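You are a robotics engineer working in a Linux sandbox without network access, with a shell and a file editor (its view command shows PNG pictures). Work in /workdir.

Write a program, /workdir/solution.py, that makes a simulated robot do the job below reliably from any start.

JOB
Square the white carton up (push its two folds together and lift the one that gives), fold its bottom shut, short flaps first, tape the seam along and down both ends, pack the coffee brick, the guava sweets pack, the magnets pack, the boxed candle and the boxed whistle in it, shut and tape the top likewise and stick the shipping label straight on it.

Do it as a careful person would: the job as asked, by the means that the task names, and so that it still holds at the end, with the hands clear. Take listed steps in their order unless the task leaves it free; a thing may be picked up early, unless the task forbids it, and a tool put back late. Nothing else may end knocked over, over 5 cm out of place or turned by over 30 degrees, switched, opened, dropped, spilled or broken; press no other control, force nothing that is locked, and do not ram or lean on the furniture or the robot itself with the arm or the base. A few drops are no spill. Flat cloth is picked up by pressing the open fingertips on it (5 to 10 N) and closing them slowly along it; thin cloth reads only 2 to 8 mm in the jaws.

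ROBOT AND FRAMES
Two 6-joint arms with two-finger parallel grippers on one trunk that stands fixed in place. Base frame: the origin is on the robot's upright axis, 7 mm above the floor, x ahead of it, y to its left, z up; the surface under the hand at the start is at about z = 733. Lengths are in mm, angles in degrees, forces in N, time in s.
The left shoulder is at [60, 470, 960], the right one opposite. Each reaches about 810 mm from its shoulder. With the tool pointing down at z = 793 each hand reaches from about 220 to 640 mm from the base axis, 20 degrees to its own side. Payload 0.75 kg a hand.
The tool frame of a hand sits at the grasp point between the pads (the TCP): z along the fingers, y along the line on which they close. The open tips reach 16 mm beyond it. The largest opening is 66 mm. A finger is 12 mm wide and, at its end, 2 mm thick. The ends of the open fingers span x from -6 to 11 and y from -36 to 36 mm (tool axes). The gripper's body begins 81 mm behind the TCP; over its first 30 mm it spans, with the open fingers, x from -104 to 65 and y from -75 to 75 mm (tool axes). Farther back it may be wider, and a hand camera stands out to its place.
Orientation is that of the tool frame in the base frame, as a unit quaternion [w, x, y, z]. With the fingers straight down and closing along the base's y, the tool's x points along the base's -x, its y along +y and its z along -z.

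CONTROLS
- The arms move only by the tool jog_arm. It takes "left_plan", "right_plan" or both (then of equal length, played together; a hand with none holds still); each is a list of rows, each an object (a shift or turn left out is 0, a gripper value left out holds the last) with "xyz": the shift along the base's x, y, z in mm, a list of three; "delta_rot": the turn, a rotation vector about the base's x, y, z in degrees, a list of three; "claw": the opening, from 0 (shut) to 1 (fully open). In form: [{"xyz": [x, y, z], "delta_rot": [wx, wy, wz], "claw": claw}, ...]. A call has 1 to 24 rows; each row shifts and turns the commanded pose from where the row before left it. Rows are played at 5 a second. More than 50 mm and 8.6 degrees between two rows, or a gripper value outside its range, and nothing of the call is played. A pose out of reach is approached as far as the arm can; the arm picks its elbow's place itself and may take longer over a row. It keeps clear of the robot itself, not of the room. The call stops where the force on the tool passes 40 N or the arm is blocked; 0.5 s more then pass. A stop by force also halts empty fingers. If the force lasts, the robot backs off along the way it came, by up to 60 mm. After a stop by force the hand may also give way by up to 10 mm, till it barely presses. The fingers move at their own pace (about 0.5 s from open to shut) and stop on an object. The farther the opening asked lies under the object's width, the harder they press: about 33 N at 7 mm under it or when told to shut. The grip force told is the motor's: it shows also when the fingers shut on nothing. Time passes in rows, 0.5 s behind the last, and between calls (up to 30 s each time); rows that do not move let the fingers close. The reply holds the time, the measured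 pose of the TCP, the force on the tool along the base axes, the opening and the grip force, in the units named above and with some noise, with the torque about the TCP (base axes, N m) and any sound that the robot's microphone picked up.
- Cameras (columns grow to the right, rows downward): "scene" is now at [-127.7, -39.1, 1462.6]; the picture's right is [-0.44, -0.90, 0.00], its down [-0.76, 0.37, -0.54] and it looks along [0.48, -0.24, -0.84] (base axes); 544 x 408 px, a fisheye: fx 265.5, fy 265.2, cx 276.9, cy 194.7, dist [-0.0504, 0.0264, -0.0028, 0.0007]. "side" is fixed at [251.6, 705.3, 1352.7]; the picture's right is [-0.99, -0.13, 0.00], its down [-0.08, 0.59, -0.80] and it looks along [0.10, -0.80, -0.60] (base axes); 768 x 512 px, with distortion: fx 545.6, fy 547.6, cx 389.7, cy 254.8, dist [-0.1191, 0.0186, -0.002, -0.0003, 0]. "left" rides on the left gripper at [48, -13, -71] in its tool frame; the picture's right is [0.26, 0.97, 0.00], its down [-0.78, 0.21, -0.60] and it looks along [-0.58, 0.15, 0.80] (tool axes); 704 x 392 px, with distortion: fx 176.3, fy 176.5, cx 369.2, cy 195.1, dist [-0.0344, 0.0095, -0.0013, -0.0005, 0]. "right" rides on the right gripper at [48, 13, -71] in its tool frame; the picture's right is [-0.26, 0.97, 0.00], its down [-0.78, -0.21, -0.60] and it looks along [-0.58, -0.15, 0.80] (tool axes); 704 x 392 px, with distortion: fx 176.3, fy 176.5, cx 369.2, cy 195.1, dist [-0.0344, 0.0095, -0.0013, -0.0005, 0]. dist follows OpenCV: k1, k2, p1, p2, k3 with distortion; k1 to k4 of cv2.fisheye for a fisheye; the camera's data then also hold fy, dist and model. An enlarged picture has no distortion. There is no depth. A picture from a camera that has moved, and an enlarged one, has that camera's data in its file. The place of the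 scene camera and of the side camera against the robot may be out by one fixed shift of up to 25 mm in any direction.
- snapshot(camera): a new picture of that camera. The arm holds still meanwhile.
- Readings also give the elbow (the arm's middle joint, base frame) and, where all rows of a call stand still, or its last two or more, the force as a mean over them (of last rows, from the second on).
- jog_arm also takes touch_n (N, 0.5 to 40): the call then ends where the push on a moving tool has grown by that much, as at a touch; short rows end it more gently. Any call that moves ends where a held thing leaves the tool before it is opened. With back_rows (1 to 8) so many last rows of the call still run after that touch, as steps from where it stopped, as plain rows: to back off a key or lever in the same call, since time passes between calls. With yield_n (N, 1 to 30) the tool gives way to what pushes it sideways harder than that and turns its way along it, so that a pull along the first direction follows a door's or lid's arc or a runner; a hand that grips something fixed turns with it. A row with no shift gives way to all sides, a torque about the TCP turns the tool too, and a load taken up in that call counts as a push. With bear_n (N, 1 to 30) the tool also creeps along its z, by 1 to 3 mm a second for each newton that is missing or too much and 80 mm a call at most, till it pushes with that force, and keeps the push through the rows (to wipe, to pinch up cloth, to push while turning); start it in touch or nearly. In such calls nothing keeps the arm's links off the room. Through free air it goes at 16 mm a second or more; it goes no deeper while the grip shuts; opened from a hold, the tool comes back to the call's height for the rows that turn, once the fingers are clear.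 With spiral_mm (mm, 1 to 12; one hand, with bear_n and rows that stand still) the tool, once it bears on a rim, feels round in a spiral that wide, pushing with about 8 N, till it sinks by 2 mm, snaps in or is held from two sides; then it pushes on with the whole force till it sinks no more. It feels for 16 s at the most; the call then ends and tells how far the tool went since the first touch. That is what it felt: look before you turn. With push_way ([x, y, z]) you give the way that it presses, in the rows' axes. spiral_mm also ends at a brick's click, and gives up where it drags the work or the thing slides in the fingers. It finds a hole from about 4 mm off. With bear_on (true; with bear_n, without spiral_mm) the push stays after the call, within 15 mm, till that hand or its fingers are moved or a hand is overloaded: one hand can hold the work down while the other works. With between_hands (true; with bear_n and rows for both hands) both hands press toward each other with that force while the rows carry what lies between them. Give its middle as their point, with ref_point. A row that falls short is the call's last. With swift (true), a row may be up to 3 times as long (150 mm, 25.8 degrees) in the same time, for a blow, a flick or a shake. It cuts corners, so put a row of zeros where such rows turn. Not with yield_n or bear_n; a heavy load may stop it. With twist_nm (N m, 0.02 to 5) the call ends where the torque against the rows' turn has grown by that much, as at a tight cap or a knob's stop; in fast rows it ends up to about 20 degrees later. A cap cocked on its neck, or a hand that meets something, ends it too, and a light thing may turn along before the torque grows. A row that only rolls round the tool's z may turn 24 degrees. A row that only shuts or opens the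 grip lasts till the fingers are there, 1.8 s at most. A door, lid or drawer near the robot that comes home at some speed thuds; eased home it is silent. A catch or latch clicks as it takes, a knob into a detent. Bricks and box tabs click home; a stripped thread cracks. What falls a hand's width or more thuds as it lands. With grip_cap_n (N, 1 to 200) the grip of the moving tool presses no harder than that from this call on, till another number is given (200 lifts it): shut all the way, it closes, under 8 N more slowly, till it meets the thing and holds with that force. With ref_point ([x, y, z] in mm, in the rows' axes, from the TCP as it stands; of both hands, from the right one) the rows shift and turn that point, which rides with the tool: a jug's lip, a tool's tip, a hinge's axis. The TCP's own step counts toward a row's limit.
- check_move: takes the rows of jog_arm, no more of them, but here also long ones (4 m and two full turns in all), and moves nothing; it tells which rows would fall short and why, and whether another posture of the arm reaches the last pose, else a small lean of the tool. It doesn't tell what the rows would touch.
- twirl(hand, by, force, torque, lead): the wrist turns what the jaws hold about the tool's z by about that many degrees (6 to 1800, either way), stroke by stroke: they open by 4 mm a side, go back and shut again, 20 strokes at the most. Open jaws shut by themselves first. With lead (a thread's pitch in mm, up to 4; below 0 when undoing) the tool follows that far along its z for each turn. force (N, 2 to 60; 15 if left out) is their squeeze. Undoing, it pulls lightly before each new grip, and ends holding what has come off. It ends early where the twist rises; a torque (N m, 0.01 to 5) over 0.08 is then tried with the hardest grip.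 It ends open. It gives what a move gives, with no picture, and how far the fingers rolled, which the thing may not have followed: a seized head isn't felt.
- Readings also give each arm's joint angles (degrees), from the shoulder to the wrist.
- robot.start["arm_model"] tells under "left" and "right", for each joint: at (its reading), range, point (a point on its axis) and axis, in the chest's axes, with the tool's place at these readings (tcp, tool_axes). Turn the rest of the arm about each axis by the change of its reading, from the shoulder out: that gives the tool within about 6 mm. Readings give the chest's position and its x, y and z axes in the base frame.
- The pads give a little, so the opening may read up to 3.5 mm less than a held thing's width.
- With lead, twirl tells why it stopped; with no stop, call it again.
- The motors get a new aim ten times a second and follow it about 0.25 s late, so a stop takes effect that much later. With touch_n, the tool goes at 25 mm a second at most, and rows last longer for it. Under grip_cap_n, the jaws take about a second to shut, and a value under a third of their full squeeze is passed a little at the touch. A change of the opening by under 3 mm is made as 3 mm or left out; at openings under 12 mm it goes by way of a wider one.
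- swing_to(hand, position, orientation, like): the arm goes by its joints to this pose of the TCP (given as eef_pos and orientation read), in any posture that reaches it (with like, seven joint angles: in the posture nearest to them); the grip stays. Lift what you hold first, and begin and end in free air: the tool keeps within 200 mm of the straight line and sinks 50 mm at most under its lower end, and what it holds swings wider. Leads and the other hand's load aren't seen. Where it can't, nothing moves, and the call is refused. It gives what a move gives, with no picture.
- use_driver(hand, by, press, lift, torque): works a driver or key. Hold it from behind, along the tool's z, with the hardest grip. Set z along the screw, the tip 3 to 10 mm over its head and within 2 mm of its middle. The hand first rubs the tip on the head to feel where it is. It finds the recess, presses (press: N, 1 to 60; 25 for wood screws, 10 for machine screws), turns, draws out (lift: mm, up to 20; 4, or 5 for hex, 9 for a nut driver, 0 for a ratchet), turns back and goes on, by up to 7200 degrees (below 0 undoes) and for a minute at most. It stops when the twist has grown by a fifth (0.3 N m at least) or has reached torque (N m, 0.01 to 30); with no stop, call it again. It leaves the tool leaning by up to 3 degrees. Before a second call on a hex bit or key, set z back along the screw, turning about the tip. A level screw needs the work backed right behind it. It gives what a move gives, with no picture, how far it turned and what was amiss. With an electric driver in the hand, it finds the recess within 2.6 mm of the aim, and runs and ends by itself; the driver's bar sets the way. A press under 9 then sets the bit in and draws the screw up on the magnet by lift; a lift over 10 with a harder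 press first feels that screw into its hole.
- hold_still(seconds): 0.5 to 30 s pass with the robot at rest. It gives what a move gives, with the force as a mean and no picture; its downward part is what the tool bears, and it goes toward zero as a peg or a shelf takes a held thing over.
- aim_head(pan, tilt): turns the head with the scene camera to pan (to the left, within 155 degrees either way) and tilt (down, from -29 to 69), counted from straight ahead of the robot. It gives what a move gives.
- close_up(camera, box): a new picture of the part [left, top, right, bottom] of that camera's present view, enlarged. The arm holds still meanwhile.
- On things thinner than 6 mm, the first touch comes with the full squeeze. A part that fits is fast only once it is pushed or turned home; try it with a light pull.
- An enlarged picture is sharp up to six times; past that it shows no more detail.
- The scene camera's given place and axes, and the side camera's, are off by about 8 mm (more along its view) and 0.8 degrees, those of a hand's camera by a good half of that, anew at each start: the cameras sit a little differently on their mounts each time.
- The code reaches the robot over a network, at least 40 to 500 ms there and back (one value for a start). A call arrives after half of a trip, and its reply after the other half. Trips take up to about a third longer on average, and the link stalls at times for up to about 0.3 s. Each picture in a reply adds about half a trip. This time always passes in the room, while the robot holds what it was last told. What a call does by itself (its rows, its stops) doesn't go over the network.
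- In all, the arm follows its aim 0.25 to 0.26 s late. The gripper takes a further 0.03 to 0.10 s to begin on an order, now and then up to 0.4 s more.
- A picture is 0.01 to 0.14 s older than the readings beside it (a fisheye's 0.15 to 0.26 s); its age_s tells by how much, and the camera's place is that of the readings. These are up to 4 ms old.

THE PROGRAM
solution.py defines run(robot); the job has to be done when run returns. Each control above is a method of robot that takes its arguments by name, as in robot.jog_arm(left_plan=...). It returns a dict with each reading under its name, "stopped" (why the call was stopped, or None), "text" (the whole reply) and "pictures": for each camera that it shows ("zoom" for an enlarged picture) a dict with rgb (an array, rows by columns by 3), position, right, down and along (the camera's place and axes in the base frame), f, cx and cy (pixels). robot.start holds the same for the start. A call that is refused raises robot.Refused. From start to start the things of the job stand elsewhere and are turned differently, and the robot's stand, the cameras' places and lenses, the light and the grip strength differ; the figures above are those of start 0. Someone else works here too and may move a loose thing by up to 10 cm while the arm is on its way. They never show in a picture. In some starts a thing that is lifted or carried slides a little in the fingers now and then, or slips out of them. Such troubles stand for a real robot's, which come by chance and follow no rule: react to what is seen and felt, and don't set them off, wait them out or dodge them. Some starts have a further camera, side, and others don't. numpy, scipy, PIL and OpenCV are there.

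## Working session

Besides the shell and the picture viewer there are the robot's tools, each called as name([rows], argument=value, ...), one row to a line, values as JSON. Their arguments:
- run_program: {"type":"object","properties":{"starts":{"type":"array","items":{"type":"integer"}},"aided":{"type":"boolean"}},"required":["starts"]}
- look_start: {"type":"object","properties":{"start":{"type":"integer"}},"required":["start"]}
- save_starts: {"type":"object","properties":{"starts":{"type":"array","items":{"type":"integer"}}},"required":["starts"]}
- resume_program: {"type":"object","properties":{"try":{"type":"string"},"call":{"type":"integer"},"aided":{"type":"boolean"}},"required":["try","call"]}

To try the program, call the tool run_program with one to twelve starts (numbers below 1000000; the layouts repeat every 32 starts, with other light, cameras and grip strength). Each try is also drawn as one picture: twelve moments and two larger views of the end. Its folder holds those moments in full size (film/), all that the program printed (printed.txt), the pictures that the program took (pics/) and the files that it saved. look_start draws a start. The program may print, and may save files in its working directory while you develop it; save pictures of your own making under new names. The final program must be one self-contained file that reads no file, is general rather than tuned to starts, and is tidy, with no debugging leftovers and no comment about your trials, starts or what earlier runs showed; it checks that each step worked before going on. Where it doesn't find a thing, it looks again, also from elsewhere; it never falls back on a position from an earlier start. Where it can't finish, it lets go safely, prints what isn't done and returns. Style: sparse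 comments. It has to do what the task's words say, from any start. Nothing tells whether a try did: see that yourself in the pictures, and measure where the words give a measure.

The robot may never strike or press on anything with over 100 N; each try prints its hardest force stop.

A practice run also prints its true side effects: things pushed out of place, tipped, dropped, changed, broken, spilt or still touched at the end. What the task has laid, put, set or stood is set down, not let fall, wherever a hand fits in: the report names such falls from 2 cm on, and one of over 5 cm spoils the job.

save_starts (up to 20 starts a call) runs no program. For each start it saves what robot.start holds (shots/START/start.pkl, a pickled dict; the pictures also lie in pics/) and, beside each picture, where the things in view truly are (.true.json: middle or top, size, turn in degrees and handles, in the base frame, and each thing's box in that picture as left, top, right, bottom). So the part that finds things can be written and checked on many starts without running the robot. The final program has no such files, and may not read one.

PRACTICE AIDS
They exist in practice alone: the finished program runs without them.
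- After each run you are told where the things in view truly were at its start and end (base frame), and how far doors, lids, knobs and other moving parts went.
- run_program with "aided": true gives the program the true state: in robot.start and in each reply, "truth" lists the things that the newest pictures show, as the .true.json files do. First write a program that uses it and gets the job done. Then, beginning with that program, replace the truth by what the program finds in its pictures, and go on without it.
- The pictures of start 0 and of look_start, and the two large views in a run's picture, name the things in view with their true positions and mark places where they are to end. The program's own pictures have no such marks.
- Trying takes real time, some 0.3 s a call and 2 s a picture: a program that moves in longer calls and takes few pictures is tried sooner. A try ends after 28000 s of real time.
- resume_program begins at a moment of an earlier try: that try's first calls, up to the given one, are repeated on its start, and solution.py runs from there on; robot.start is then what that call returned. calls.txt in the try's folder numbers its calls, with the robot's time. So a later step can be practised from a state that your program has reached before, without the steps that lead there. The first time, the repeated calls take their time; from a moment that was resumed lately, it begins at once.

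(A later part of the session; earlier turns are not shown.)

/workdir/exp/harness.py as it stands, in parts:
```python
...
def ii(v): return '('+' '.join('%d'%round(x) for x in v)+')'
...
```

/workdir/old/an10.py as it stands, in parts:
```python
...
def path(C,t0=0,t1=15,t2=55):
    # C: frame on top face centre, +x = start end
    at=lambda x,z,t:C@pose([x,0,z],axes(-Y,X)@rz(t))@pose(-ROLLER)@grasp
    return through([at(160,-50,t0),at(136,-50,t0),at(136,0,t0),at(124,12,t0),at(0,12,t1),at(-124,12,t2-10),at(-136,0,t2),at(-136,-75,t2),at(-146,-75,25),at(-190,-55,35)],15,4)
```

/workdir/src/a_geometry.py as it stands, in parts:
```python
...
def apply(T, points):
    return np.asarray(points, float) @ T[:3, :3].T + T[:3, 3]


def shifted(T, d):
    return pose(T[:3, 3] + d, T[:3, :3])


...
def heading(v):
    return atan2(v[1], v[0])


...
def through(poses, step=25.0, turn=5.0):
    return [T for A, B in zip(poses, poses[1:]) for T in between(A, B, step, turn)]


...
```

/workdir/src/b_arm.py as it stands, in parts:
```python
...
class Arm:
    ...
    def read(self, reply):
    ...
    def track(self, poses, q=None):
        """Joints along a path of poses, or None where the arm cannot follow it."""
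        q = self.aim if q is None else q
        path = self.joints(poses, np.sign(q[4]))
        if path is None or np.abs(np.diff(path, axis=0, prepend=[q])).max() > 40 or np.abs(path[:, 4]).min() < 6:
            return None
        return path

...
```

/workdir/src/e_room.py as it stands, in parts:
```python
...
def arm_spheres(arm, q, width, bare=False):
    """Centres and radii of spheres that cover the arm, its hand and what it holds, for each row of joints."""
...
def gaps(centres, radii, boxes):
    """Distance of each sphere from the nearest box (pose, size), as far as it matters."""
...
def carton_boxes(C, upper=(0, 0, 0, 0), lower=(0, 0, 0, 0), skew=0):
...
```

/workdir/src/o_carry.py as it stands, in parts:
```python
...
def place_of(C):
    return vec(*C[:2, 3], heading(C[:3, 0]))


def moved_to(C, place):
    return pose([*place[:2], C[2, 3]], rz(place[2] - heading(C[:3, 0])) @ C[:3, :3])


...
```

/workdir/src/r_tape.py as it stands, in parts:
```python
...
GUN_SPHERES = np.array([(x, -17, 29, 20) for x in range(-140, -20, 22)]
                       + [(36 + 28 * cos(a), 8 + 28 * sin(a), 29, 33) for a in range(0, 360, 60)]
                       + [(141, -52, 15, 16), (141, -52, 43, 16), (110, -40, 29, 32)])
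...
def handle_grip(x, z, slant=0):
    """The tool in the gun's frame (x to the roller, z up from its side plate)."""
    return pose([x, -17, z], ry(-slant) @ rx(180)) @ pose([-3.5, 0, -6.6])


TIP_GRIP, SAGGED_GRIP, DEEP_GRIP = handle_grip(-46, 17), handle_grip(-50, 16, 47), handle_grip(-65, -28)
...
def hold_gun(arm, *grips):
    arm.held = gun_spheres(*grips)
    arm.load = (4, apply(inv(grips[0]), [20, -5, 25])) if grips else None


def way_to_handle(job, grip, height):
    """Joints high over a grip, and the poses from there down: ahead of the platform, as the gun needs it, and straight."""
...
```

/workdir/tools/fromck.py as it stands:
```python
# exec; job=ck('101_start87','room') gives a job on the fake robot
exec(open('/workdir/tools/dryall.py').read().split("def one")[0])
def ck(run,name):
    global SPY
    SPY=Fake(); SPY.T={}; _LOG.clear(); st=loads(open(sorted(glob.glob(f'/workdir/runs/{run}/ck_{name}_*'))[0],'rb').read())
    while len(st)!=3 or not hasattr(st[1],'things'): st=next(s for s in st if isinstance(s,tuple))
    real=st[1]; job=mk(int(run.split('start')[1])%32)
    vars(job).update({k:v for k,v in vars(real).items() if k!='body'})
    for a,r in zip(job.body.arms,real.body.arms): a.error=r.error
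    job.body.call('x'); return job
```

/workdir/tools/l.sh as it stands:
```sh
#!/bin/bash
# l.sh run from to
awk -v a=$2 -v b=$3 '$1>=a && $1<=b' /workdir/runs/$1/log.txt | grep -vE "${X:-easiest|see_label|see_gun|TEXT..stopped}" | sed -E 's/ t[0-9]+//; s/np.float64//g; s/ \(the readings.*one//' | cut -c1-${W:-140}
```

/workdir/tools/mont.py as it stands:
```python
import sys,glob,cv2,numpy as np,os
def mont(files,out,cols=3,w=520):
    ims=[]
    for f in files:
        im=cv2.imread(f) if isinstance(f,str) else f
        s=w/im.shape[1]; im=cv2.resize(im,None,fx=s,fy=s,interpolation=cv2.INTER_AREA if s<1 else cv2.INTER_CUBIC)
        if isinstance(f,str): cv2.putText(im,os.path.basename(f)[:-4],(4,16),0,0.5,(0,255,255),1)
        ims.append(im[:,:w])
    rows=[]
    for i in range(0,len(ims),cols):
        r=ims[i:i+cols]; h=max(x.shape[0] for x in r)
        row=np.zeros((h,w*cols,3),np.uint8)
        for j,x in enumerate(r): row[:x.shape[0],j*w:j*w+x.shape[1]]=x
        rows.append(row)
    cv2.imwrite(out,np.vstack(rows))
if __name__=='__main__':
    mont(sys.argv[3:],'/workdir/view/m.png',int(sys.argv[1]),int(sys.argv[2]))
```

```bash
cd /workdir && cat > /tmp/gw.py <<'E'
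exec(open('/workdir/tools/fromck.py').read())
import os
def gap(job,T):
    right=job.body.right; right.bends=(-1,)
    grip=T@DEEP_GRIP
    hold_gun(right,DEEP_GRIP)
    q,high,low,clear,down,over=way_to_handle(job,grip,200)
    hold_gun(right,DEEP_GRIP,handle_grip(-65,-28,25))
    js=right.track([high]+through([high,low,clear,down,over],20,10),q)
    g=gaps(*arm_spheres(right,js,20),carton_boxes(job.carton,job.upper,job.lower)).min()
    hold_gun(right)
    g2=min(gaps(apply(shifted(T,z*Z),GUN_SPHERES[:,:3]),GUN_SPHERES[:,3],carton_boxes(job.carton,job.upper,job.lower)).min() for z in (0,60))
    return round(g),round(g2),round(high[0,3]-down[0,3])
for d in sorted(glob.glob('/workdir/runs/11[578]_start*')+glob.glob('/workdir/runs/120_start*')):
    r=os.path.basename(d); out=[]
    for c in 'fold1','tape1','tape2':
        try: job=ck(r,c)
        except Exception as e: out.append(None); continue
        out.append(gap(job,job.gun_home))
    print(r,ii(place_of(job.gun_home)) if 0 else ii(job.gun_home[:2,3]),round(heading(job.gun_home[:3,0])),out,flush=True)
job=ck('120_start132','fold1'); job.carton=moved_to(job.carton,(343,-149,111)); job.upper[:]=90; print(gap(job,job.gun_home))
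E
python3 /tmp/gw.py
```

```text
115_start100 (471 -308) 13 [(19, 54, 0), (21, 56, 0), (14, 43, 0)]
115_start101 (522 -408) 18 [(60, 77, 0), (60, 77, 0), (60, 77, 0)]
115_start102 (408 -504) -11 [(60, 77, 0), (60, 77, 0), (60, 77, 0)]
115_start103 (349 -435) -10 [(60, 77, 42), (60, 77, 42), None]
115_start104 (385 -519) -9 [(60, 77, 0), (60, 77, 0), (60, 77, 0)]
115_start106 (495 -349) 3 [(56, 77, 0), None, None]
115_start113 (360 -564) 8 [(60, 77, 21), (60, 77, 21), (60, 77, 19)]
115_start119 (342 -450) -1 [(60, 77, 45), (60, 77, 45), (60, 77, 44)]
115_start123 (422 -586) -8 [(60, 77, 0), (60, 77, 0), (60, 77, 0)]
115_start137 (626 -465) 22 [(60, 77, 0), (60, 77, 0), None]
117_start103 (348 -436) -10 [(60, 77, 42), (33, 77, 42), (26, 77, 42)]
117_start105 (581 -520) 22 [(60, 77, 0), (60, 77, 0), (60, 77, 0)]
117_start106 (496 -350) 3 [(54, 77, 0), (-2, 47, 0), None]
117_start107 (425 -476) 13 [(60, 77, 0), None, None]
117_start108 (298 -620) 11 [(60, 77, 76), (60, 77, 76), (60, 77, 76)]
117_start109 (345 -380) 7 [(60, 77, 33), (42, 33, 32), (52, 43, 32)]
117_start110 (555 -525) 21 [(60, 77, 0), (60, 77, 0), None]
117_start111 (524 -458) 19 [(60, 77, 0), (60, 77, 0), (60, 77, 0)]
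117_start112 (468 -564) 5 [(60, 77, 0), (60, 77, 0), (60, 77, 0)]
117_start137 (627 -465) 22 [(60, 77, 0), (60, 77, 0), (60, 77, 0)]
118_start114 (496 -435) -4 [(60, 77, 0), (44, 77, 0), None]
118_start115 (444 -352) 20 [(41, 38, 0), (22, 18, 0), (21, 18, 0)]
118_start116 (497 -354) -6 [(43, 77, 0), (-3, 44, 0), None]
118_start117 (429 -388) 3 [(60, 77, 0), (13, 60, 0), (28, 76, 0)]
118_start118 (541 -433) 11 [(60, 77, 0), (60, 77, 0), (60, 77, 0)]
118_start120 (475 -442) 26 [(60, 77, 0), (60, 77, 0), (60, 77, 0)]
118_start121 (512 -418) -10 [(60, 77, 0), (35, 77, 0), (40, 77, 0)]
118_start122 (487 -348) 41 [(50, 42, 0), (34, 24, 0), (27, 20, 0)]
118_start124 (356 -570) -2 [(60, 77, 29), (60, 77, 28), (60, 77, 27)]
118_start125 (516 -337) 38 [(40, 35, 0), (21, 15, 0), None]
118_start126 (490 -533) 4 [(60, 77, 0), (60, 77, 0), (60, 77, 0)]
118_start138 (496 -351) 3 [(54, 77, 0), (-1, 48, 0), (5, 51, 0)]
120_start114 (497 -435) -3 [(60, 77, 0), (46, 77, 0), (42, 77, 0)]
120_start116 (494 -355) -6 [(48, 77, 0), (-2, 45, 0), (-1, 40, 0)]
120_start127 (497 -512) 10 [(60, 77, 0), (60, 77, 0), (60, 77, 0)]
120_start129 (473 -393) 14 [(60, 60, 0), (55, 48, 0), (53, 48, 0)]
120_start130 (498 -457) 11 [(60, 77, 0), (60, 77, 0), None]
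120_start131 (366 -377) 8 [(60, 77, 6), (36, 28, 5), (51, 42, 6)]
120_start132 (472 -308) 13 [(19, 53, 0), None, None]
120_start133 (524 -408) 19 [(60, 77, 0), (60, 75, 0), (60, 77, 0)]
120_start134 (413 -506) -12 [(60, 77, 0), (60, 77, 0), (60, 77, 0)]
120_start135 (347 -432) -9 [(60, 77, 42), (42, 77, 41), (9, 69, 43)]
120_start136 (386 -518) -10 [(60, 77, 0), (60, 77, 0), (60, 77, 0)]
120_start148 (496 -355) -6 [(49, 77, 0), (-3, 43, 0), (-4, 36, 0)]
(-21, 8, 0)
```

```bash
cd /workdir && W=170 tools/l.sh 120_start130 325 450; ls runs/120_start130 | grep -i "^o_" | tail -30 | tr '\n' ' '
```

```text
326 see_carton 88/100 at (408 53 96) err (1 -1 0 0) skew -3 (1 1 0 1) W88 B[90 90? 90 90] T[0 0? 0 1]
330 see_held 60/61 coffee br (1 0 0; 0.3) slid (0 0 -1 0 0 0)
334 coffee brick  in K (57 -32 -27) want (57 -30 -18) yaw -0.30 tilt 0 e (0 0 -1 0 0 0) 63.80 carton (-1 1 0)
336 plan guava swe l (180, 20) 4
340 see_thing 71/74 guava swe (0 1 0; 0.8) (50 30)
343 see_thing 0/58! FAILED
343 TROUBLE the guava sweets pack is not to be seen fill:2716>pack_one:2551>pick:2383>see_thing:1462
347 see_carton 84/98 at (408 53 96) err (1 -1 0 0) skew -3 (1 1 1 1) W88 B[90 90? 90 90] T[0 0? 0 1]
350 see_carton 70/77 at (409 53 96) err (2 0 0 0) skew -2 (1 0 0 1) W88 B[90? 90? 90? 90?] T[0 0? 0? 1?]
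357 see_thing 0/39! 51/51 guava swe (0 1 0; -0.2) (50 30)
358 see_thing 47/48 boxed can (-0 0 0; 0.4) (40 38)
368 see_thing 12/12! 10/19! 0/20! 0/0! 12/12! 31/42 boxed whi (-1 -0 1; -2.0) (45 34)
369 see_thing 35/36 magnets p (-1 -1 0; -0.3) (50 24)
369 plan guava swe l (180, 10) 3
372 see_thing 77/78 guava swe (0 1 0; -0.2) (50 30)
375 see_thing 73/73 guava swe (-0 1 0; -0.2) (50 30)
377 picked guava sweets pack 49.50 [-1.2  1.  -2.3  0.5  0.4 -0.3]
379 see_carton 83/100 at (408 53 96) err (1 -1 0 0) skew -3 (1 1 0 1) W88 B[90 90? 90 90] T[0 0? 0 1]
384 see_held 60/63 guava swe (1 -0 -1; -0.0) slid (1 0 -2 0 -1 0)
388 guava sweets pack  in K (-54 -32 -30) want (-55 -31 -21) yaw 0.53 tilt 0 e (1 0 -1 0 0 0) 58.50 carton (-1 1 0)
390 plan boxed can l (180, 10) -1
394 see_thing 68/71 boxed can (-0 0 0; 0.4) (40 38)
397 see_thing 64/68 boxed can (-0 0 0; 0.4) (40 38)
399 picked boxed candle 39.80 [-0.8  0.4 -1.5  0.2  0.1 -0.1]
401 see_carton 82/100 at (408 53 96) err (2 0 0 0) skew -2 (1 0 1 1) W88 B[90 90? 90 90] T[0 0? 0 1?]
409 see_held 54/58 boxed can (1 0 0; 0.4) slid (0 1 -1 0 0 0)
413 boxed candle  in K (55 35 -26) want (55 33 -19) yaw -0.66 tilt 0 e (-1 0 1 0 0 0) 48.60 carton (1 0 -1)
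415 plan aside boxed whi left (0, 45, 0, 0, 0) (673 169) (415 385)
420 see_thing 0/32! FAILED
420 TROUBLE the boxed whistle is not to be seen fill:2716>pack_one:2556>move_aside:2508>pick:2378>see_thing:1462
424 see_carton 83/97 at (411 53 96) err (1 0 0 0) skew -2 (1 0 0 1) W88 B[90 90 90 90] T[0 0? 0 1?]
426 see_carton 73/76 at (411 53 96) err (1 0 0 0) skew -2 (0 0 0 1) W88? B[90? 90? 90? 90?] T[0 0? 0? 1?]
441 see_thing 12/13! 10/18! 0/27! 0/0! 12/13! 29/39 boxed whi (-2 -0 1; -0.8) (45 34)
442 see_thing 35/36 magnets p (-1 -1 0; -0.3) (50 24)
442 plan aside boxed whi left (0, 45, 0, 0, 0) (673 169) (415 385)
446 see_thing 0/30! FAILED
446 TROUBLE the boxed whistle is not to be seen fill:2716>pack_one:2556>move_aside:2508>pick:2378>see_thing:1462
450 see_carton 83/98 at (411 53 96) err (1 0 0 0) skew -2 (1 0 1 1) W88 B[90 90 90 90] T[0 0? 0 1?]
o_0524_0.jpg o_0524_1.jpg o_0528_0.jpg o_0530_0.jpg o_0531_0.jpg o_0532_0.jpg o_0545_0.jpg o_0545_1.jpg o_0545_2.jpg o_0545_3.jpg o_0545_4.jpg o_0545_5.jpg o_0545_6.jpg o_0545_7.jpg o_0546_0.jpg o_0550_0.jpg o_0550_1.jpg o_0554_0.jpg o_0556_0.jpg o_0557_0.jpg o_0558_0.jpg o_0571_0.jpg o_0571_1.jpg o_0571_2.jpg o_0571_3.jpg o_0571_4.jpg o_0571_5.jpg o_0571_6.jpg o_0571_7.jpg o_0572_0.jpg 
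```

```bash
cd /workdir && cat src/s_pack.py
```

```text
# ---------------------------------------------------------------- packing

SLOTS = {"coffee brick": (57, -37, 0), "guava sweets pack": (-55, -37, 0), "boxed candle": (55, 40, 0),
         "boxed whistle": (-40, 40, 0), "magnets pack": (55, -37, 36)}
GENTLE_GRIP = 12


def thing_grip(size, turn, pitch, along=0, askew=0, lean=0):
    """The tool in a thing's frame. Fingers that come askew or leaning turn the thing as they close."""
    height = TIP * cos(pitch) + 8 * abs(sin(pitch)) + max(size[2] - 20, 7, 33 * abs(sin(lean)) + 2)
    return pose([along * size[0], 0, height - size[2] / 2], rz(turn + askew) @ rx(lean) @ ry(pitch) @ DOWN)


def hold_thing(arm, grip, size):
    centres = [(x * (size[0] - size[1]) / 2, 0, 0) for x in (-1, 0, 1)]
    arm.held = np.c_[apply(inv(grip), centres), [norm(size[1:]) / 2] * 3]


def slot_pose(name, size, turn, lean):
    """A thing in the carton's frame, tipped toward the middle on its inner edge so that the hand fits in."""
    row = np.sign(SLOTS[name][1])
    edge = SLOTS[name] + vec(0, -row * size[1] / 2, 1.5 * BOARD - HALF_HEIGHT + 1)
    return pose(edge, rx(row * lean)) @ pose(size * [0, row, 1] / 2, rz(turn))


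def ways_to_grip(job, arm, place, size, boxes, *choices):
    """With some reach to spare, and without the grips that have just missed."""
    def way(*hold):
        T = place @ thing_grip(size, *hold)
        return from_above(T, 70) + [shifted(T, 5 * unit((T[:3, 3] - arm.shoulder) * [1, 1, 0]))]

    return [w for w in ranked(arm, way, choices, boxes, OPENING, touching=job.furniture()[:1]) if (arm, w[1]) not in job.missed]


def ways_to_lift(job, thing, arms, boxes):
    """Lists of (arm, grip, joints over the thing), from plain grips to those for a thing at the end of the reach."""
    place, size = thing
    turns = range(0, 360, 90 if size[0] < OPENING - 5 else 180)

    def fits(arm, hold):
        q = arm.postures(place @ thing_grip(size, *hold))[0]
        return not any(hold[3:]) or gaps(*arm_spheres(arm, q, OPENING), [(place, size)]).min() > -2

    def cost(score, hold):
        return np.abs(hold[1:]) @ [1 / 15, 15, 1 / 6, 1 / 4] - min(score, 8)

    for choices in (((0, 180), range(-60, 61, 15), (0, -0.2, 0.2), [0], [0]),
                    (turns, range(-60, 61, 15), (0, -0.2, 0.2), (0, -12, 12, -24, 24), (0, -6, 6, -11, 11))):
        ways = []
        for arm in arms:
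            found = ways_to_grip(job, arm, place, size, boxes, *choices)
            found = sorted((w for w in found if w[0] > -3 and fits(arm, w[1])), key=lambda w: cost(*w[:2]))
            ways += [(arm, hold, q) for _, hold, q in found[:4]]
        yield ways


def ways_into_carton(job, name, C):
    """For each arm and pitch of the grip with which a thing goes into its slot: the score and how it lies there."""
    size, boxes = job.things[name][1], carton_boxes(C)
    walls = [job.platform] + boxes[::3] + boxes[1::3]
    ways = {}
    for arm, pitch in itertools.product(job.body.arms, range(-30, 31, 10)):
        def way(*lie):
            return from_above(C @ slot_pose(name, size, *lie) @ thing_grip(size, 0, pitch), 200 - SLOTS[name][2])
        found = ranked(arm, way, [(0, 180), (16, 19)], walls, size[1] + 8)
        if found and found[0][0] > -9:
            ways[arm, pitch] = found[0]
    return ways


def packing_plan(job, name, place, ways, boxes):
    """Score, arm, grip, joints over the thing and lie in the slot, for a thing that lies at this place."""
    plans = [(min(score - 6, fit) + 0.2 * fit, arm, grip, q, ((lie[0] + grip[0]) % 360, lie[1]))
             for (arm, pitch), (fit, lie, there) in ways.items()
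             for score, grip, q in ways_to_grip(job, arm, place, job.things[name][1], boxes, (0, 180), [pitch])
             if score > 0 and q[4] * there[4] > 0]
    return max(plans, key=lambda plan: plan[0], default=None)


def pick(job, name, arm, hold, q):
    body = job.body
    job.park(body.other(arm))
    job.fly((arm, q, OPENING))
    place, size = job.see_thing(name, arm)
    grip = thing_grip(size, *hold)
    job.missed.append((arm, hold))
    body.line(arm, shifted(place @ grip, size[2] * Z), step=15)
    body.settle(arm)
    if norm(offset(place, job.see_thing(name, arm)[0])) > 8:
        raise Failed(f"the {name} has moved")
    body.approach(arm, job.things[name][0] @ grip, step=6)
    body.settle(arm, within=6, tries=2)
    body.grip(arm, 0, grip_cap_n=GENTLE_GRIP)
    log("picked", name, arm.width, err(arm))
    if not -9 < arm.width - size[0 if hold[0] % 180 else 1] < 4 + 10 * any(hold[3:]):
        raise Failed(f"the {name} is not in the fingers")
    job.carried, job.missed = (name, arm, grip), []
    grip = thing_grip(size, *hold[:3])
    hold_thing(arm, grip, size)
    body.line(arm, shifted(arm.target, 70 * Z), step=15)
    return grip


def put(job, name, arm, grip, place, height):
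    body, size = job.body, job.things[name][1]
    job.fly((arm, from_above(place @ grip, height), None), without=[name])
    body.settle(arm, within=2.5)
    with suppress(Failed):
        seen = job.see_held(name, arm, grip)
        unturned = pose(R=grip[:3, :3] @ seen[:3, :3].T) @ seen
        grip = next((T for T in (seen, unturned) if arm.track(through([arm.target, *from_above(place @ T, height)])) is not None), grip)
    body.line(arm, *from_above(shifted(place @ grip, 25 * Z), height - 25), step=15)
    body.approach(arm, place @ grip, step=5, learn=False)
    body.grip(arm, arm.width + 9)
    arm.held, job.carried = Arm.held, None
    job.things[name] = place, size
    body.line(arm, shifted(place @ grip, height * Z), step=15)
    trace_thing(job, name, place, arm)


def free_spots(job, name, xs, ys, z, keep_free):
    """Poses for a thing outside these boxes, with room for fingers beside it and beside the others; the handiest first."""
    size = job.things[name][1]
    solid = job.room("carton", name)[2:]
    keep_free = keep_free + [(T, s + [0, 44, 0]) for other, (T, s) in job.things.items() if other != name]
    grid = list(itertools.product(np.linspace(-0.5, 0.5, 5), np.linspace(-0.5, 0.5, 5), [0]))
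    poses = np.array([pose([x, y, z + size[2] / 2], rz(turn)) for x, y, turn in itertools.product(xs, ys, range(-90, 90, 15))])

    def spread(extent):
        return (extent * grid) @ poses[:, :3, :3].swapaxes(1, 2) + poses[:, None, :3, 3]

    foot, fingers = spread(size + 12), spread(vec(40, size[1] + 50, 0))
    room = np.min([gaps(foot, 0, solid + keep_free), gaps(fingers, 0, solid), job.inland(foot) - 6], (0, 2))
    outward = poses[:, :3, 3] - job.body.left.shoulder
    scores = np.minimum(room, 12) - np.abs(wrap(heading(poses[:, :3, 0].T) - heading(outward.T), 180)) / 30 - norm(outward[:, :2] - [270, -50], axis=1) / 25
    return [poses[k] for k in np.argsort(-scores) if room[k] > 0]


def drag_thing(job, name):
    """Slides a thing that the fingers cannot get around to where they can: they press on it, or push it, also round a bend."""
    place, size = job.things[name]
    boxes = job.room(name)[1:]

    def moved(by, bend, part=1):
        return nudged(place, np.r_[rz(bend * part / 2) @ by, 0, 0, bend] * part)

    def pressing(by, _, turn, pitch, lean):
        start = fingertip(apply(place, size * Z / 2), rz(heading(by)) @ rx(lean) @ ry(pitch) @ rz(turn) @ DOWN)
        return from_above(start, 50) + from_above(shifted(start, by), 50)[::-1]

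    def raking(by, bend, turn, pitch, lean):
        behind = apply(place, (size / 2 - 12) * Z) - unit(by) * (np.abs(unit(by) @ place[:3, :3]) @ size / 2 + 10)
        poses = []
        for part in np.linspace(0, 1, 4):
            z = rz(heading(by)) @ rx(lean) @ ry(pitch * (1 - part / 2)) @ -Z
            tips = apply(moved(by, bend, part) @ inv(place), behind) - (part == 0) * unit(by) * (8 + pitch / 3.5)
            poses.append(fingertip(tips, axes(z, np.cross(rz(bend * part) @ by, z)) @ rz(turn)))
        return [shifted(poses[0], 50 * Z), *poses, shifted(poses[-1], 50 * Z)]

    def plans():
        slants = (0, 12, 24, 33, 42, 50), range(-48, 49, 12)
        for way, apart, bends, tilts in (pressing, 30, [0], ((0, -10, 10), (0, -5, 5))), (raking, 90, [0], slants), (raking, 90, (-35, 35, -70, 70), slants):
            shifts = [rz(heading(place[:3, 1]) + head) @ X * length for length in (50, 80, 110) for head in range(0, 360, apart)]
            shifts.sort(key=lambda by: norm(place[:2, 3] + by[:2] - [380, place[1, 3]]) + norm(by) / 2)
            for by, bend, arm in itertools.product(shifts, bends, job.body.arms):
                if abs(bend) < norm(by) and min(distance_between((moved(by, bend, part), size), boxes) for part in (0.5, 1)) > 5:
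                    ways = [w for w in ranked(arm, partial(way, by, bend), [(0, 180), *tilts], boxes, 30) if w[0] > -3]
                    if ways and next(ways_to_lift(job, (moved(by, bend), size), job.body.arms, boxes)):
                        _, choice, q = max(ways, key=lambda w: min(w[0], 9) - norm(w[1][1:]) / 10)
                        log("plan drag", name[:9], arm.name, ii(place[:2, 3]), way.__name__, ii(by), bend, choice)
                        yield arm, q, way(by, bend, *choice), way is pressing, moved(by, bend)

    for arm, q, poses, presses, goal in plans():
        job.park(job.body.other(arm))
        job.fly((arm, q, 30))
        job.body.settle(arm)
        if norm(offset(place, job.see_thing(name, arm)[0])) > 8:
            return True
        if presses:
            press_and_slide(job.body, {arm: poses}, 6)
        else:
            job.body.line(arm, *poses[1:], step=6, learn=False)
        job.things[name], job.missed = (goal, size), []
        job.see_thing(name, arm, anywhere=True)
        return True
    return False


def move_aside(job, name, C, ways, keep_free):
    """Sets a thing down outside these boxes: where it can be packed from, or else where the left hand gets it."""
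    place, size = job.things[name]
    boxes = job.room(name)[1:]
    if not any(ways_to_lift(job, (place, size), job.body.arms, boxes)):
        return drag_thing(job, name)

    def nearer(T):
        return np.diff(norm([T[:3, 3], place[:3, 3]] - job.body.left.shoulder, axis=1)) > 40

    later = job.room("carton", name)[1:] + carton_boxes(C)
    carton = [(T, s + 20) for T, s in carton_boxes(job.carton, job.upper, job.lower, job.skew)]
    on_table = free_spots(job, name, range(250, 620, 15), range(-200, 560, 15), job.table, keep_free + carton)
    ready = (T for T in on_table[::len(on_table) // 150 + 1] if packing_plan(job, name, T, ways, later))
    handy = [T for T in on_table[:60:5] if nearer(T) or distance_between((place, size), keep_free + carton) < 0]
    between_hands = partial(free_spots, job, name, range(250, 400, 30), range(-75, 91, 30))
    relays = between_hands(job.table, carton)
    if job.skew > 75:
        relays += [T for T in between_hands(job.table + 12, []) if job.over_carton(T, 45)]
    spots = [*itertools.islice(ready, 12), *handy, *filter(nearer, relays[::len(relays) // 25 + 1])]
    goals = [T @ pose(R=rz(turn)) for T in spots if norm((T - place)[:3, 3]) > 20 for turn in (0, 180)]
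    for lifts in ways_to_lift(job, (place, size), job.body.arms, boxes):
        for T, (arm, hold, q) in itertools.product(goals, lifts):
            if any(score > 0 and q[4] * there[4] > 0 for score, _, there in ways_to_grip(job, arm, T, size, boxes, *[[c] for c in hold[:3]])):
                log("plan aside", name[:9], arm.name, hold, ii(place[:2, 3]), ii(T[:2, 3]))
                put(job, name, arm, pick(job, name, arm, hold, q), T, 70)
                job.see_thing(name, arm, anywhere=True)
                return True
    return False


def make_room(job):
    """Moves the things that lie in the way of the work, or that could not be got at later."""
    C, W = [carton_pose(x, y, job.table + UPRIGHT, head) for x, y, head in (job.places["packing"], job.places["work"])]
    area = squaring_area(job, job.places["squaring"])
    area += [patch(job, job.places["work"], 300, 230), patch(job, job.places["packing"], 310, 290, (0, -10))]
    ways = {name: ways_into_carton(job, name, C) for name in SLOTS}

    def misplaced(name):
        thing, others = job.things[name], job.room("carton", name)[1:]
        return distance_between(thing, area) < 0 or not (
            any(ways_to_lift(job, thing, [job.body.left], others + carton_boxes(C)))
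            or any(packing_plan(job, name, thing[0], ways_into_carton(job, name, T), others + carton_boxes(T)) for T in (C, W)))

    for _ in range(12):
        names = sorted(SLOTS, key=lambda name: norm(job.things[name][0][:3, 3] - job.carton[:3, 3]))
        if not any(misplaced(name) and move_aside(job, name, C, ways[name], area) for name in names):
            break
    log("plan left", [n for n in SLOTS if misplaced(n)])


def left_to_pack(job):
    for name, (place, size) in list(job.things.items()):
        if np.all(np.abs(apply(inv(job.carton) @ place, box_corners(size - 20))) < [HALF_LENGTH, HALF_WIDTH, HALF_HEIGHT]):
            job.packed[name] = job.things.pop(name)
    return list(job.things)


def pack_one(job):
    """Packs the next thing that a hand can take to its slot, or else moves one to where it can."""
    names = [name for name in SLOTS if name in job.things and (not SLOTS[name][2] or "coffee brick" in job.packed)]
    ways = {name: ways_into_carton(job, name, job.carton) for name in names}
    for name in names:
        place, size = job.things[name]
        plan = packing_plan(job, name, place, ways[name], job.room(name)[1:])
        if plan:
            score, arm, hold, q, lie = plan
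            log("plan", name[:9], arm.name[0], hold, round(score))
            grip = pick(job, name, arm, hold, q)
            put(job, name, arm, grip, job.see_carton() @ slot_pose(name, size, *lie), 200 - SLOTS[name][2])
            if not job.shows_colour(name, arm):
                raise Failed(f"the {name} is not in the carton")
            return True
    return any(move_aside(job, name, job.carton, ways[name], []) for name in names)
```

```bash
cd /workdir && ls runs/120_start130/o_0420* runs/120_start130/o_0343* runs/120_start130/o_0340*; python3 tools/mont.py 2 640 runs/120_start130/o_0420_*.jpg runs/120_start130/o_0343_*.jpg; cat src/g_sight.py | sed -n 1,75p; cat tools/vis.py
```

```text
runs/120_start130/o_0340_0.jpg
runs/120_start130/o_0340_1.jpg
runs/120_start130/o_0343_0.jpg
runs/120_start130/o_0343_1.jpg
runs/120_start130/o_0420_0.jpg
runs/120_start130/o_0420_1.jpg
# ---------------------------------------------------------------- finding the things

TABLE = vec(750, 1210)
THINGS = {"coffee brick": ((100, 55, 36), "red"), "guava sweets pack": ((100, 50, 30), "pink"), "boxed candle": ((85, 40, 38), "yellow"),
          "boxed whistle": ((60, 45, 34), "green"), "magnets pack": ((70, 50, 24), "blue")}
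GUN_SOLIDS = [block((127, 20.5, 31), "red", (-88, -17, 29), 11), Solid(circle(36, 8, 54.5), 5, 54, "tape"),
              Solid([*circle(141, -52, 12.5, 10), (75, -25), (80, 0)], 5, 53, "tape"),
              Solid(circle(36, 8, 37.5), 53, 54.3, "red"), Solid(circle(141, -52, 12, 10), 54, 58, "black")]
GUN_SPAN = box_corners([370, 170, 90]) + 29 * Z
LABEL_SOLIDS = [block((114, 76, 0.4), "white", piece=12)]
CARTON_SOLIDS = [block(size, "grey", piece=28) for _, size in carton_boxes(np.eye(4))]
SEAM_TAPE = block((250, 48, 41), "brown", (0, 0, HALF_HEIGHT - 18), 28)


def rectangle(size, middle=(0, 0)):
    return box_corners([*size[:2], 0])[::2, :2] + middle


def fit_pose(pictures, T, solids, spread, pivot=np.eye(4)):
    """The pose near T of a rigid thing; the spread is that of shifts and turns along the axes of its pivot."""
    def model(x):
        return [T @ pivot @ nudged(np.eye(4), x) @ inv(pivot)] * len(solids)
    x, found, seen = fit(pictures, solids, model, spread)
    return model(x)[0], found, seen


def on_table(shift, turn):
    return shift, shift, 0.7, 0.2, 0.2, turn


def merit(fit):
    *_, found, seen = fit
    return found - 0.45 * seen


best_fit = partial(max, key=merit)


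def sure(found, seen, least):
    return found >= max(np.clip(0.45 * seen + 7, 14, least), 0.52 * seen)


def fit_fallen(pictures, T, solids, table, rests, count=10000):
    """The pose of a thing that may lie any way up on these boxes, if the first picture shows its main colour at T.

    The first of several solids may hang over the table's edge."""
    def borne(points):
        return points[:, 2].min() > table - 12 and gaps(points, 0, rests).min() < 16

    random, ray = np.random.default_rng(0), T[:3, 3] - pictures[0].eye
    feet = np.vstack([solid.pieces[:, 0] for solid in solids[1:] or solids])
    turns = Rotation.from_quat(random.normal(size=(count, 4))).as_matrix()
    spots = random.choice(np.vstack([random.choice(s.pieces[:, 0], (500, 4)).mean(1) for s in solids if s.colour == solids[0].colour]), count)
    places = T[:3, 3] - np.einsum("nij,nj->ni", turns, spots)
    places += np.outer(table + random.exponential(9, count) - places[:, 2] - (turns[:, 2] @ feet.T).min(1), ray / ray[2])
    cover = 0
    for solid, colour in zip(solids, (solids[0].colour, "not wood", "tape")):
        inner = 0.8 * random.choice(solid.pieces[:, 0], 40) + 0.2 * solid.pieces.mean((0, 1))
        shown, seen = colour_at(pictures, inner @ turns.swapaxes(1, 2) + places[:, None], colour)
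        cover += (shown - 0.3 * seen).mean(1)
    fits = [(pose(places[k], turns[k]), 0, 0) for k in np.argsort(cover)[-70:]]
    for number, spread in ((70, 14), (12, 12), (4, 5)) if cover.max() > 0 else ():
        fits = [fit_pose(pictures, T, solids, [spread] * 6) for T, _, _ in fits[-number:]]
        fits = sorted(((T, found * borne(apply(T, feet)), seen) for T, found, seen in fits), key=merit)
    return fits[-1]


def levelled(T, height):
    return pose([*T[:2, 3], height], rz(heading(T[:3, 0])))


def face_up(T, size):
    """The same box with its z axis up, or toward the robot if it stands on end."""
    roll = max(range(0, 360, 90), key=lambda a: T[:3, :3] @ rx(a) @ Z @ [-0.2, 0, 1])
    return T @ pose(R=rx(roll)), size[[0, 2, 1]] if roll % 180 else size
exec(open('/workdir/tools/load.py').read())
def woodof(ps):
    v=np.concatenate([p.rgb.reshape(-1,1,3) for p in ps]); h,s,l=hsv(v); return np.median(v[(h>=10)&(h<=20)&(s>70)&(s<170)&(l>60)],0)
AL,AR=arms()
def prep(p,wood,ql=PARKED,qr=PARKED,wl=66,wr=66,boxes=()):
    p.balanced=np.float32(p.rgb*WOOD/wood); a,b=arm_spheres(AL,ql,wl),arm_spheres(AR,qr,wr); p.spheres=(np.r_[a[0][0],b[0][0]],np.r_[a[1],b[1]]); p.boxes=[PLATFORM,*boxes]; return p
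def sheet(ims,n,name='m',k=1):
    ims=[cv2.resize(i,None,fx=k,fy=k,interpolation=cv2.INTER_AREA) for i in ims]
    h,w=max(i.shape[0] for i in ims),max(i.shape[1] for i in ims); ims=[cv2.copyMakeBorder(i,0,h-i.shape[0],0,w-i.shape[1],0) for i in ims]; ims+=[ims[0]*0]*(-len(ims)%n)
    cv2.imwrite(f'/workdir/view/{name}.png',np.vstack([np.hstack(ims[i:i+n]) for i in range(0,len(ims),n)]))
def again(pat,ims=None,**more):
    """repeats the kept see_* calls with the present code"""
    global SPY
    class S: n=t=0
    for f in sorted(glob.glob('/workdir/runs/'+pat)):
        SPY=S(); (before,looks),SPY.T=loads(open(f,'rb').read()); SPY.fresh=set(SPY.T); SPY.T.setdefault('right wall',{'now':90}); job,m,a,k=loads(before); k.pop('flaps',0) and k.update(by=fit_flaps); k.update(more); _RATIO.clear(); _OV.clear()
        def look(c,*_,**__):
            if not looks: raise Failed('no more pictures')
            c,p=looks.pop(0); p.balanced=np.float32(p.rgb*job.body.balance[c]); return p
        job.look=look; job.park=lambda *a:None
        try: v=versus(job,m,a,getattr(Job,m)(job,*a,**k))
        except (Failed,ValueError) as e: v=(str(e)[:30],)
        print(f[14:-4].replace('/kp_',' ').replace('start',''),*_RATIO,*v)
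        if ims is not None: ims+=_OV
```

View /workdir/view/m.png

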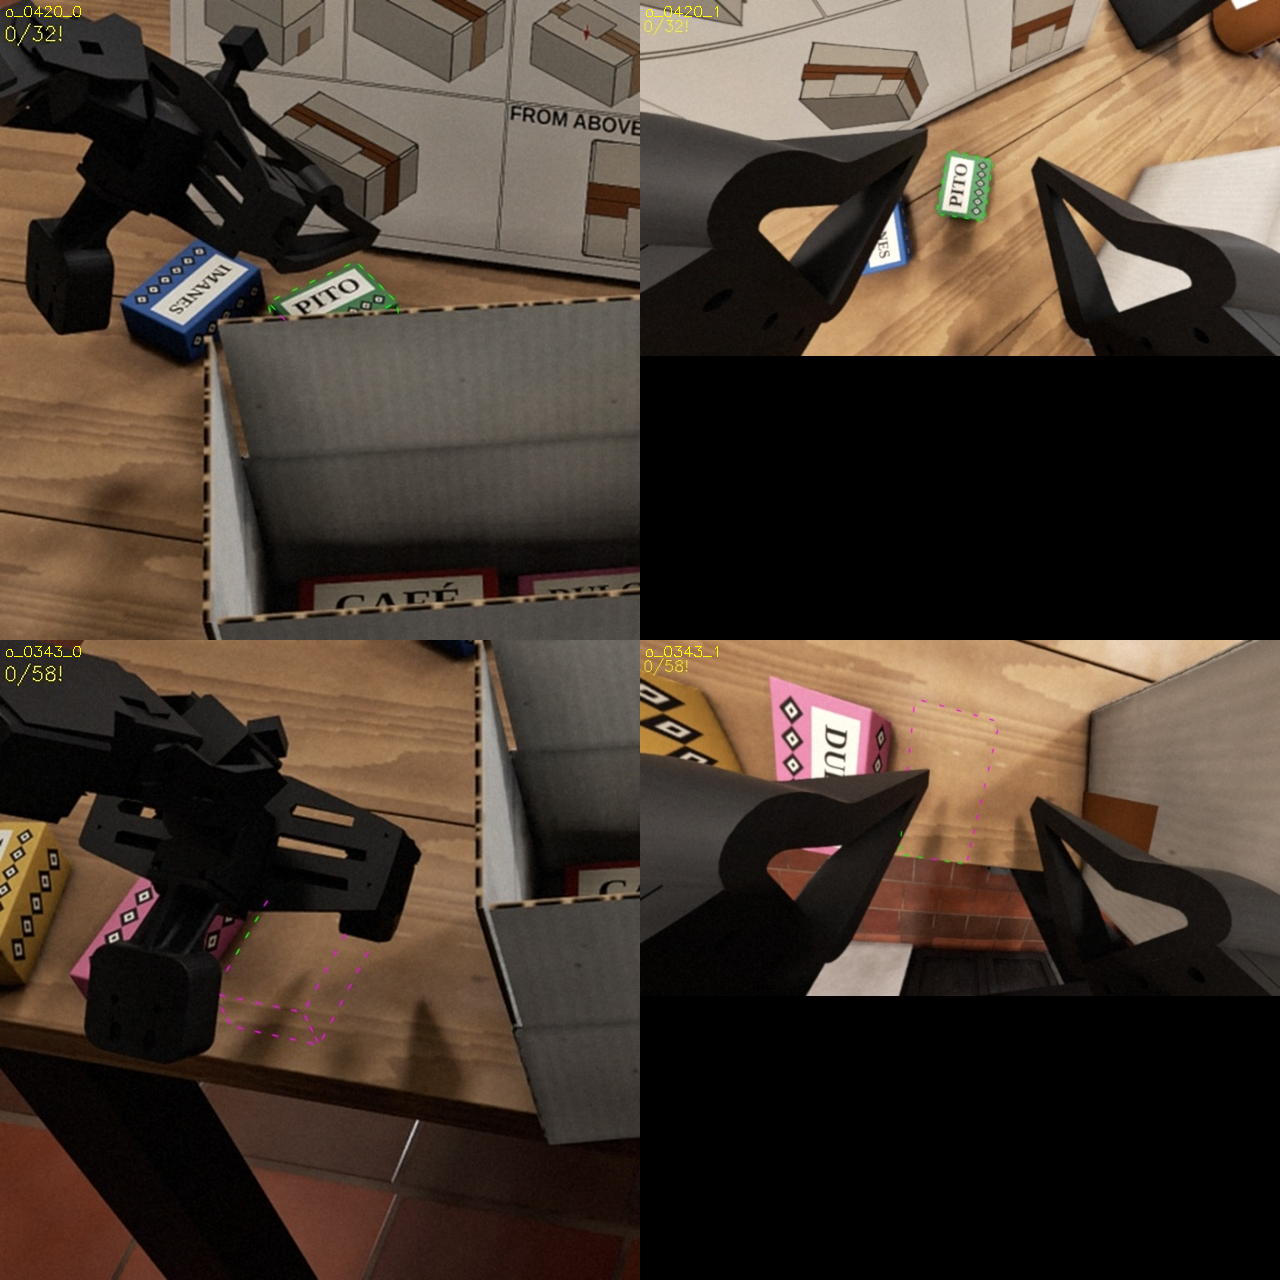

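```bash
cd /workdir && cat src/f_fit.py
```

```text
# ---------------------------------------------------------------- fitting shapes to pictures

WOOD = vec(1.32, 1, 0.73)
HUES = {"red": (3.5, 8, 0.4), "pink": (335, 19, 0.28), "blue": (212, 25, 0.3), "green": (135, 40, 0.3), "yellow": (52, 14, 0.42),
        "wood": (28, 9, 0.28), "tape": (25, 9, 0.68), "brown": (26, 16, 0.4)}


def ramp(value, width):
    return np.clip(0.5 + value / width, 0, 1)


def likeness(rgb, colour):
    """From 0 to 1, for colours balanced so that the table's wood is WOOD."""
    h, s, v = np.moveaxis(cv2.cvtColor(np.float32(rgb), cv2.COLOR_RGB2HSV), -1, 0)
    if colour in HUES:
        hue, within, least = HUES[colour]
        h = h + 30 * (s - 0.55) * (colour == "yellow")  # in shade only its saturation tells yellow from wood
        return ramp(within - np.abs(wrap(h - hue)), 5) * ramp(s - least, 0.12) * ramp(v - 0.14, 0.08)
    if colour == "table":
        return np.maximum(likeness(rgb, "wood"), likeness(rgb, "grey") / 2)
    if colour == "not wood":
        return 1 - likeness(rgb, "wood") * (1 - likeness(rgb, "tape"))
    return {"grey": ramp(0.3 - s, 0.2) * ramp(v - 0.4, 0.3), "white": ramp(0.2 - s, 0.15) * ramp(v - 1, 0.4),
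            "black": ramp(0.75 - v - 0.7 * s, 0.25)}[colour]


class Solid:
    """A prism over a convex outline, with its edges cut into short pieces."""

    def __init__(self, outline, low, high, colour, piece=16.0):
        outline = np.float32(outline)
        outline = np.c_[cv2.convexHull(outline)[:, 0], np.zeros(len(cv2.convexHull(outline)))]
        following = np.roll(outline, -1, 0)
        outward = np.cross(following - outline, Z)
        outward /= norm(outward, axis=1)[:, None]
        self.colour = colour
        self.normals, self.levels = np.r_[outward, [Z, -Z]], np.r_[(outward * outline).sum(1), high, -low]
        edges = [(a + z * Z, b + z * Z) for z in (low, high) for a, b in zip(outline, following)]
        edges += [(a + low * Z, a + high * Z) for a in outline]
        cuts = [np.linspace(a, b, int(np.ceil(norm(b - a) / piece)) + 1) for a, b in edges if norm(b - a) > 5]
        self.pieces = np.concatenate([np.stack([c[:-1], c[1:]], 1) for c in cuts])

    def hit(self, T, eye, rays):
        """How far along each ray it is met, and on which face."""
        slopes = rays @ (T[:3, :3] @ self.normals.T) + 1e-9
        t = (self.levels - self.normals @ apply(inv(T), eye)) / slopes
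        entering = np.where(slopes < 0, t, -np.inf)
        first = entering.max(-1)
        return np.where((first > 0) & (first <= np.where(slopes > 0, t, np.inf).min(-1)), first, 9.0), entering.argmax(-1)


def block(size, colour, middle=(0, 0, 0), piece=16.0):
    corners = box_corners(size) + middle
    return Solid(corners[::2, :2], corners[0, 2], corners[1, 2], colour, piece)


def circle(x, y, radius, corners=24):
    return np.array([(x + radius * cos(a), y + radius * sin(a)) for a in np.arange(corners) * 360 / corners])


def edge_evidence(picture, solids, poses, reach):
    """The pieces of edge in view (solid, place on it, normal in the picture), how well each shows at each offset, and its weight.

    Pieces that fall together in the picture share their weight."""
    owner = np.concatenate([[k] * len(s.pieces) for k, s in enumerate(solids)])
    local = np.concatenate([s.pieces for s in solids])
    ends = np.concatenate([apply(T, s.pieces) for s, T in zip(solids, poses)])
    rays = ends.mean(1) - picture.eye
    uv = picture.project(ends)
    keep = (norm(uv[:, 1] - uv[:, 0], axis=1) > 3) & np.all((uv > 4) & (uv < vec(*picture.rgb.shape[1::-1]) - 5), (1, 2))
    keep &= ~picture.hidden(ends.mean(1))
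    for s, T in zip(solids, poses):
        keep[keep] = s.hit(T, picture.eye, rays[keep])[0] > 1 - 1.5 / norm(rays[keep], axis=1)
    owner, local, ends, rays, uv = [a[keep] for a in (owner, local, ends, rays, uv)]
    across = np.cross(ends[:, 1] - ends[:, 0], rays)
    across *= 0.8 / norm(across, axis=1)[:, None]
    depth, face = np.swapaxes([s.hit(T, picture.eye, np.stack([rays - across, rays + across])) for s, T in zip(solids, poses)], 0, 1)
    front = depth.argmin(0)
    faces = np.concatenate([s.normals @ T[:3, :3].T for s, T in zip(solids, poses)])
    facing = faces[np.cumsum([0] + [len(s.normals) for s in solids])[front] + np.take_along_axis(face, front[None], 0)[0].astype(int)]
    depth = depth.min(0)
    colours = np.where(depth < 9, np.array([s.colour for s in solids])[front], "")
    step = ((depth[0, :, None] * (rays - across) - depth[1, :, None] * (rays + across)) * facing[0]).sum(1)
    keep = (colours[0] != colours[1]) | ((facing[0] * facing[1]).sum(1) < 0.85) | (np.abs(step) > 2.5)
    if not keep.any():
        return None
    normal = (uv[:, 1] - uv[:, 0])[:, ::-1] * [1, -1]
    normal *= (np.sign((normal * (picture.project(ends[:, 0] + across) - uv[:, 0])).sum(1)) / norm(normal, axis=1))[:, None]
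    along = np.linspace(uv[keep, 0], uv[keep, 1], 7)[1:-1, :, None] + normal[keep, None] * np.arange(-reach - 5, reach + 6)[:, None]
    strips = np.mean([cv2.remap(picture.balanced, np.float32(a), None, cv2.INTER_LINEAR, borderMode=cv2.BORDER_REPLICATE) for a in along], 0)
    light = np.log(strips + 0.15)
    contrast = norm(light[:, 6:-4] - light[:, 4:-6], axis=2)
    evidence = contrast / (contrast + 0.25)
    for colour in set(colours.ravel()) - {""}:
        sums = np.cumsum(likeness(strips, colour), 1)
        rise = (sums[:, 9:-1] - sums[:, 5:-5] - sums[:, 4:-6] + sums[:, :-10]) / 4
        evidence += 0.7 * np.maximum(rise * (1.0 * (colours[1, keep] == colour) - (colours[0, keep] == colour))[:, None], -0.2)
    normal, middle, length = normal[keep], uv[keep].mean(1), norm(uv[keep, 1] - uv[keep, 0], axis=1)
    apart = middle[:, None] - middle
    together = (np.abs((apart * normal).sum(2)) < 5) & (norm(apart, axis=2) < length / 2 + 1) & (np.abs(normal @ normal.T) > 0.95)
    return owner[keep], local[keep].mean(1), normal, np.float32(evidence), 1 / together.sum(0)


def fit(pictures, solids, model, spread):
    """The values, near 0 by their spread, for which model() poses the solids as the pictures show them.

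    Returns them with the number of pieces of edge that bear them out, and the number in view."""
    random = np.random.default_rng(0)
    spread = vec(*spread)
    x = np.zeros(len(spread))
    for width, reach, smooth in ((1, 60, 2.5), (0.4, 24, 1.5), (0.12, 8, 0.7)):
        poses = np.array([model(spread * (x + d)) for d in np.r_[[0 * x], 0.01 * np.eye(len(x))]])
        slopes, rows, weights = [], [], []
        for picture in pictures:
            seen = edge_evidence(picture, solids, poses[0], reach)
            if seen:
                owner, local, normal, evidence, weight = seen
                uv = picture.project(np.einsum("knij,nj->kni", poses[:, owner, :3], np.c_[local, np.ones(len(local))]))
                slopes.append(((uv[1:] - uv[0]) * normal).sum(2) / 0.01)
                rows.append(evidence)
                weights += list(weight)
        if not rows:
            return spread * x, 0, 0
        slopes, rows = np.hstack(slopes), np.vstack(rows)

        def read(rows, steps):
            columns = np.float32(steps @ slopes + reach)
            return cv2.remap(rows, columns, 0 * columns + np.arange(len(rows), dtype=np.float32), cv2.INTER_LINEAR)

        best, steps = 0 * x, width * random.normal(size=(1500, len(x)))
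        for k in range(9):
            scores = read(cv2.GaussianBlur(rows, (31, 1), smooth * max(2 - k / 3, 1)), steps).sum(1) - 0.5 * ((x + steps) ** 2).sum(1)
            elite = steps[np.argsort(-scores)[:40]]
            best, (a, b, c) = elite[0], elite[random.integers(40, size=(3, 400))]
            steps = np.r_[elite, [0 * x], a + (0.6 * (b - c) + 0.03 * width * random.normal(size=a.shape)) * (random.random(a.shape) < 0.8)]
        x, found = x + best, read(cv2.dilate(rows, np.ones((1, 3))), best[None])[0]
    inner = [(0.8 * s.pieces + 0.2 * s.pieces.mean((0, 1)), T) for s, T in zip(solids, model(spread * x)) if s.colour == solids[0].colour]
    shown, seen = colour_at(pictures, np.concatenate([apply(T, points) for points, T in inner]), solids[0].colour)
    return spread * x, (found > 0.55) @ weights * (shown.sum() >= 0.2 * seen.sum()), sum(weights)


def colour_at(pictures, points, colour):
    """For a grid of points, in how many pictures each has this colour, and in how many it is in view."""
    sights = [p.sample(points, np.dstack([likeness(p.balanced, colour), np.ones(p.rgb.shape[:2], np.float32)]))
              * ~p.hidden(points)[..., None] for p in pictures]
    return np.moveaxis(np.sum(sights, 0), 2, 0)


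def candidates(pictures, plan, outlines, turns, count=1, allowed=True, share=0.08):
    """The poses on a plan at which the outlines best cover their colours, and little around them does."""
    half = int(max(norm(outline, axis=1).max() for outline in outlines.values()) / plan.cell) + 6
    scores = np.zeros((len(turns), *plan.points.shape[:2]), np.float32)
    for colour, outline in outlines.items():
        shown, seen = colour_at(pictures, plan.points, colour)
        signs = np.float32((shown * allowed - share * seen) / np.maximum(seen, 1))
        for score, turn in zip(scores, turns):
            corners = np.int32(np.round(outline @ rz(turn)[:2, :2].T / plan.cell + half))
            pattern = cv2.fillConvexPoly(np.zeros((2 * half + 1,) * 2, np.float32), cv2.convexHull(corners[:, ::-1].copy()), 1)
            kernel = (1.7 * pattern - 0.7 * cv2.dilate(pattern, np.ones((9, 9)))) / pattern.sum()
            score += cv2.filter2D(signs, -1, kernel, borderType=cv2.BORDER_CONSTANT)
    score, found = np.where(allowed, scores.max(0), -1), []
    for _ in range(count):
        cell = np.unravel_index(score.argmax(), score.shape)
        found.append(pose(plan.points[cell], rz(turns[scores.argmax(0)[cell]])))
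        cv2.circle(score, cell[::-1], half // 2 + 4, -1, -1)
    return found
```

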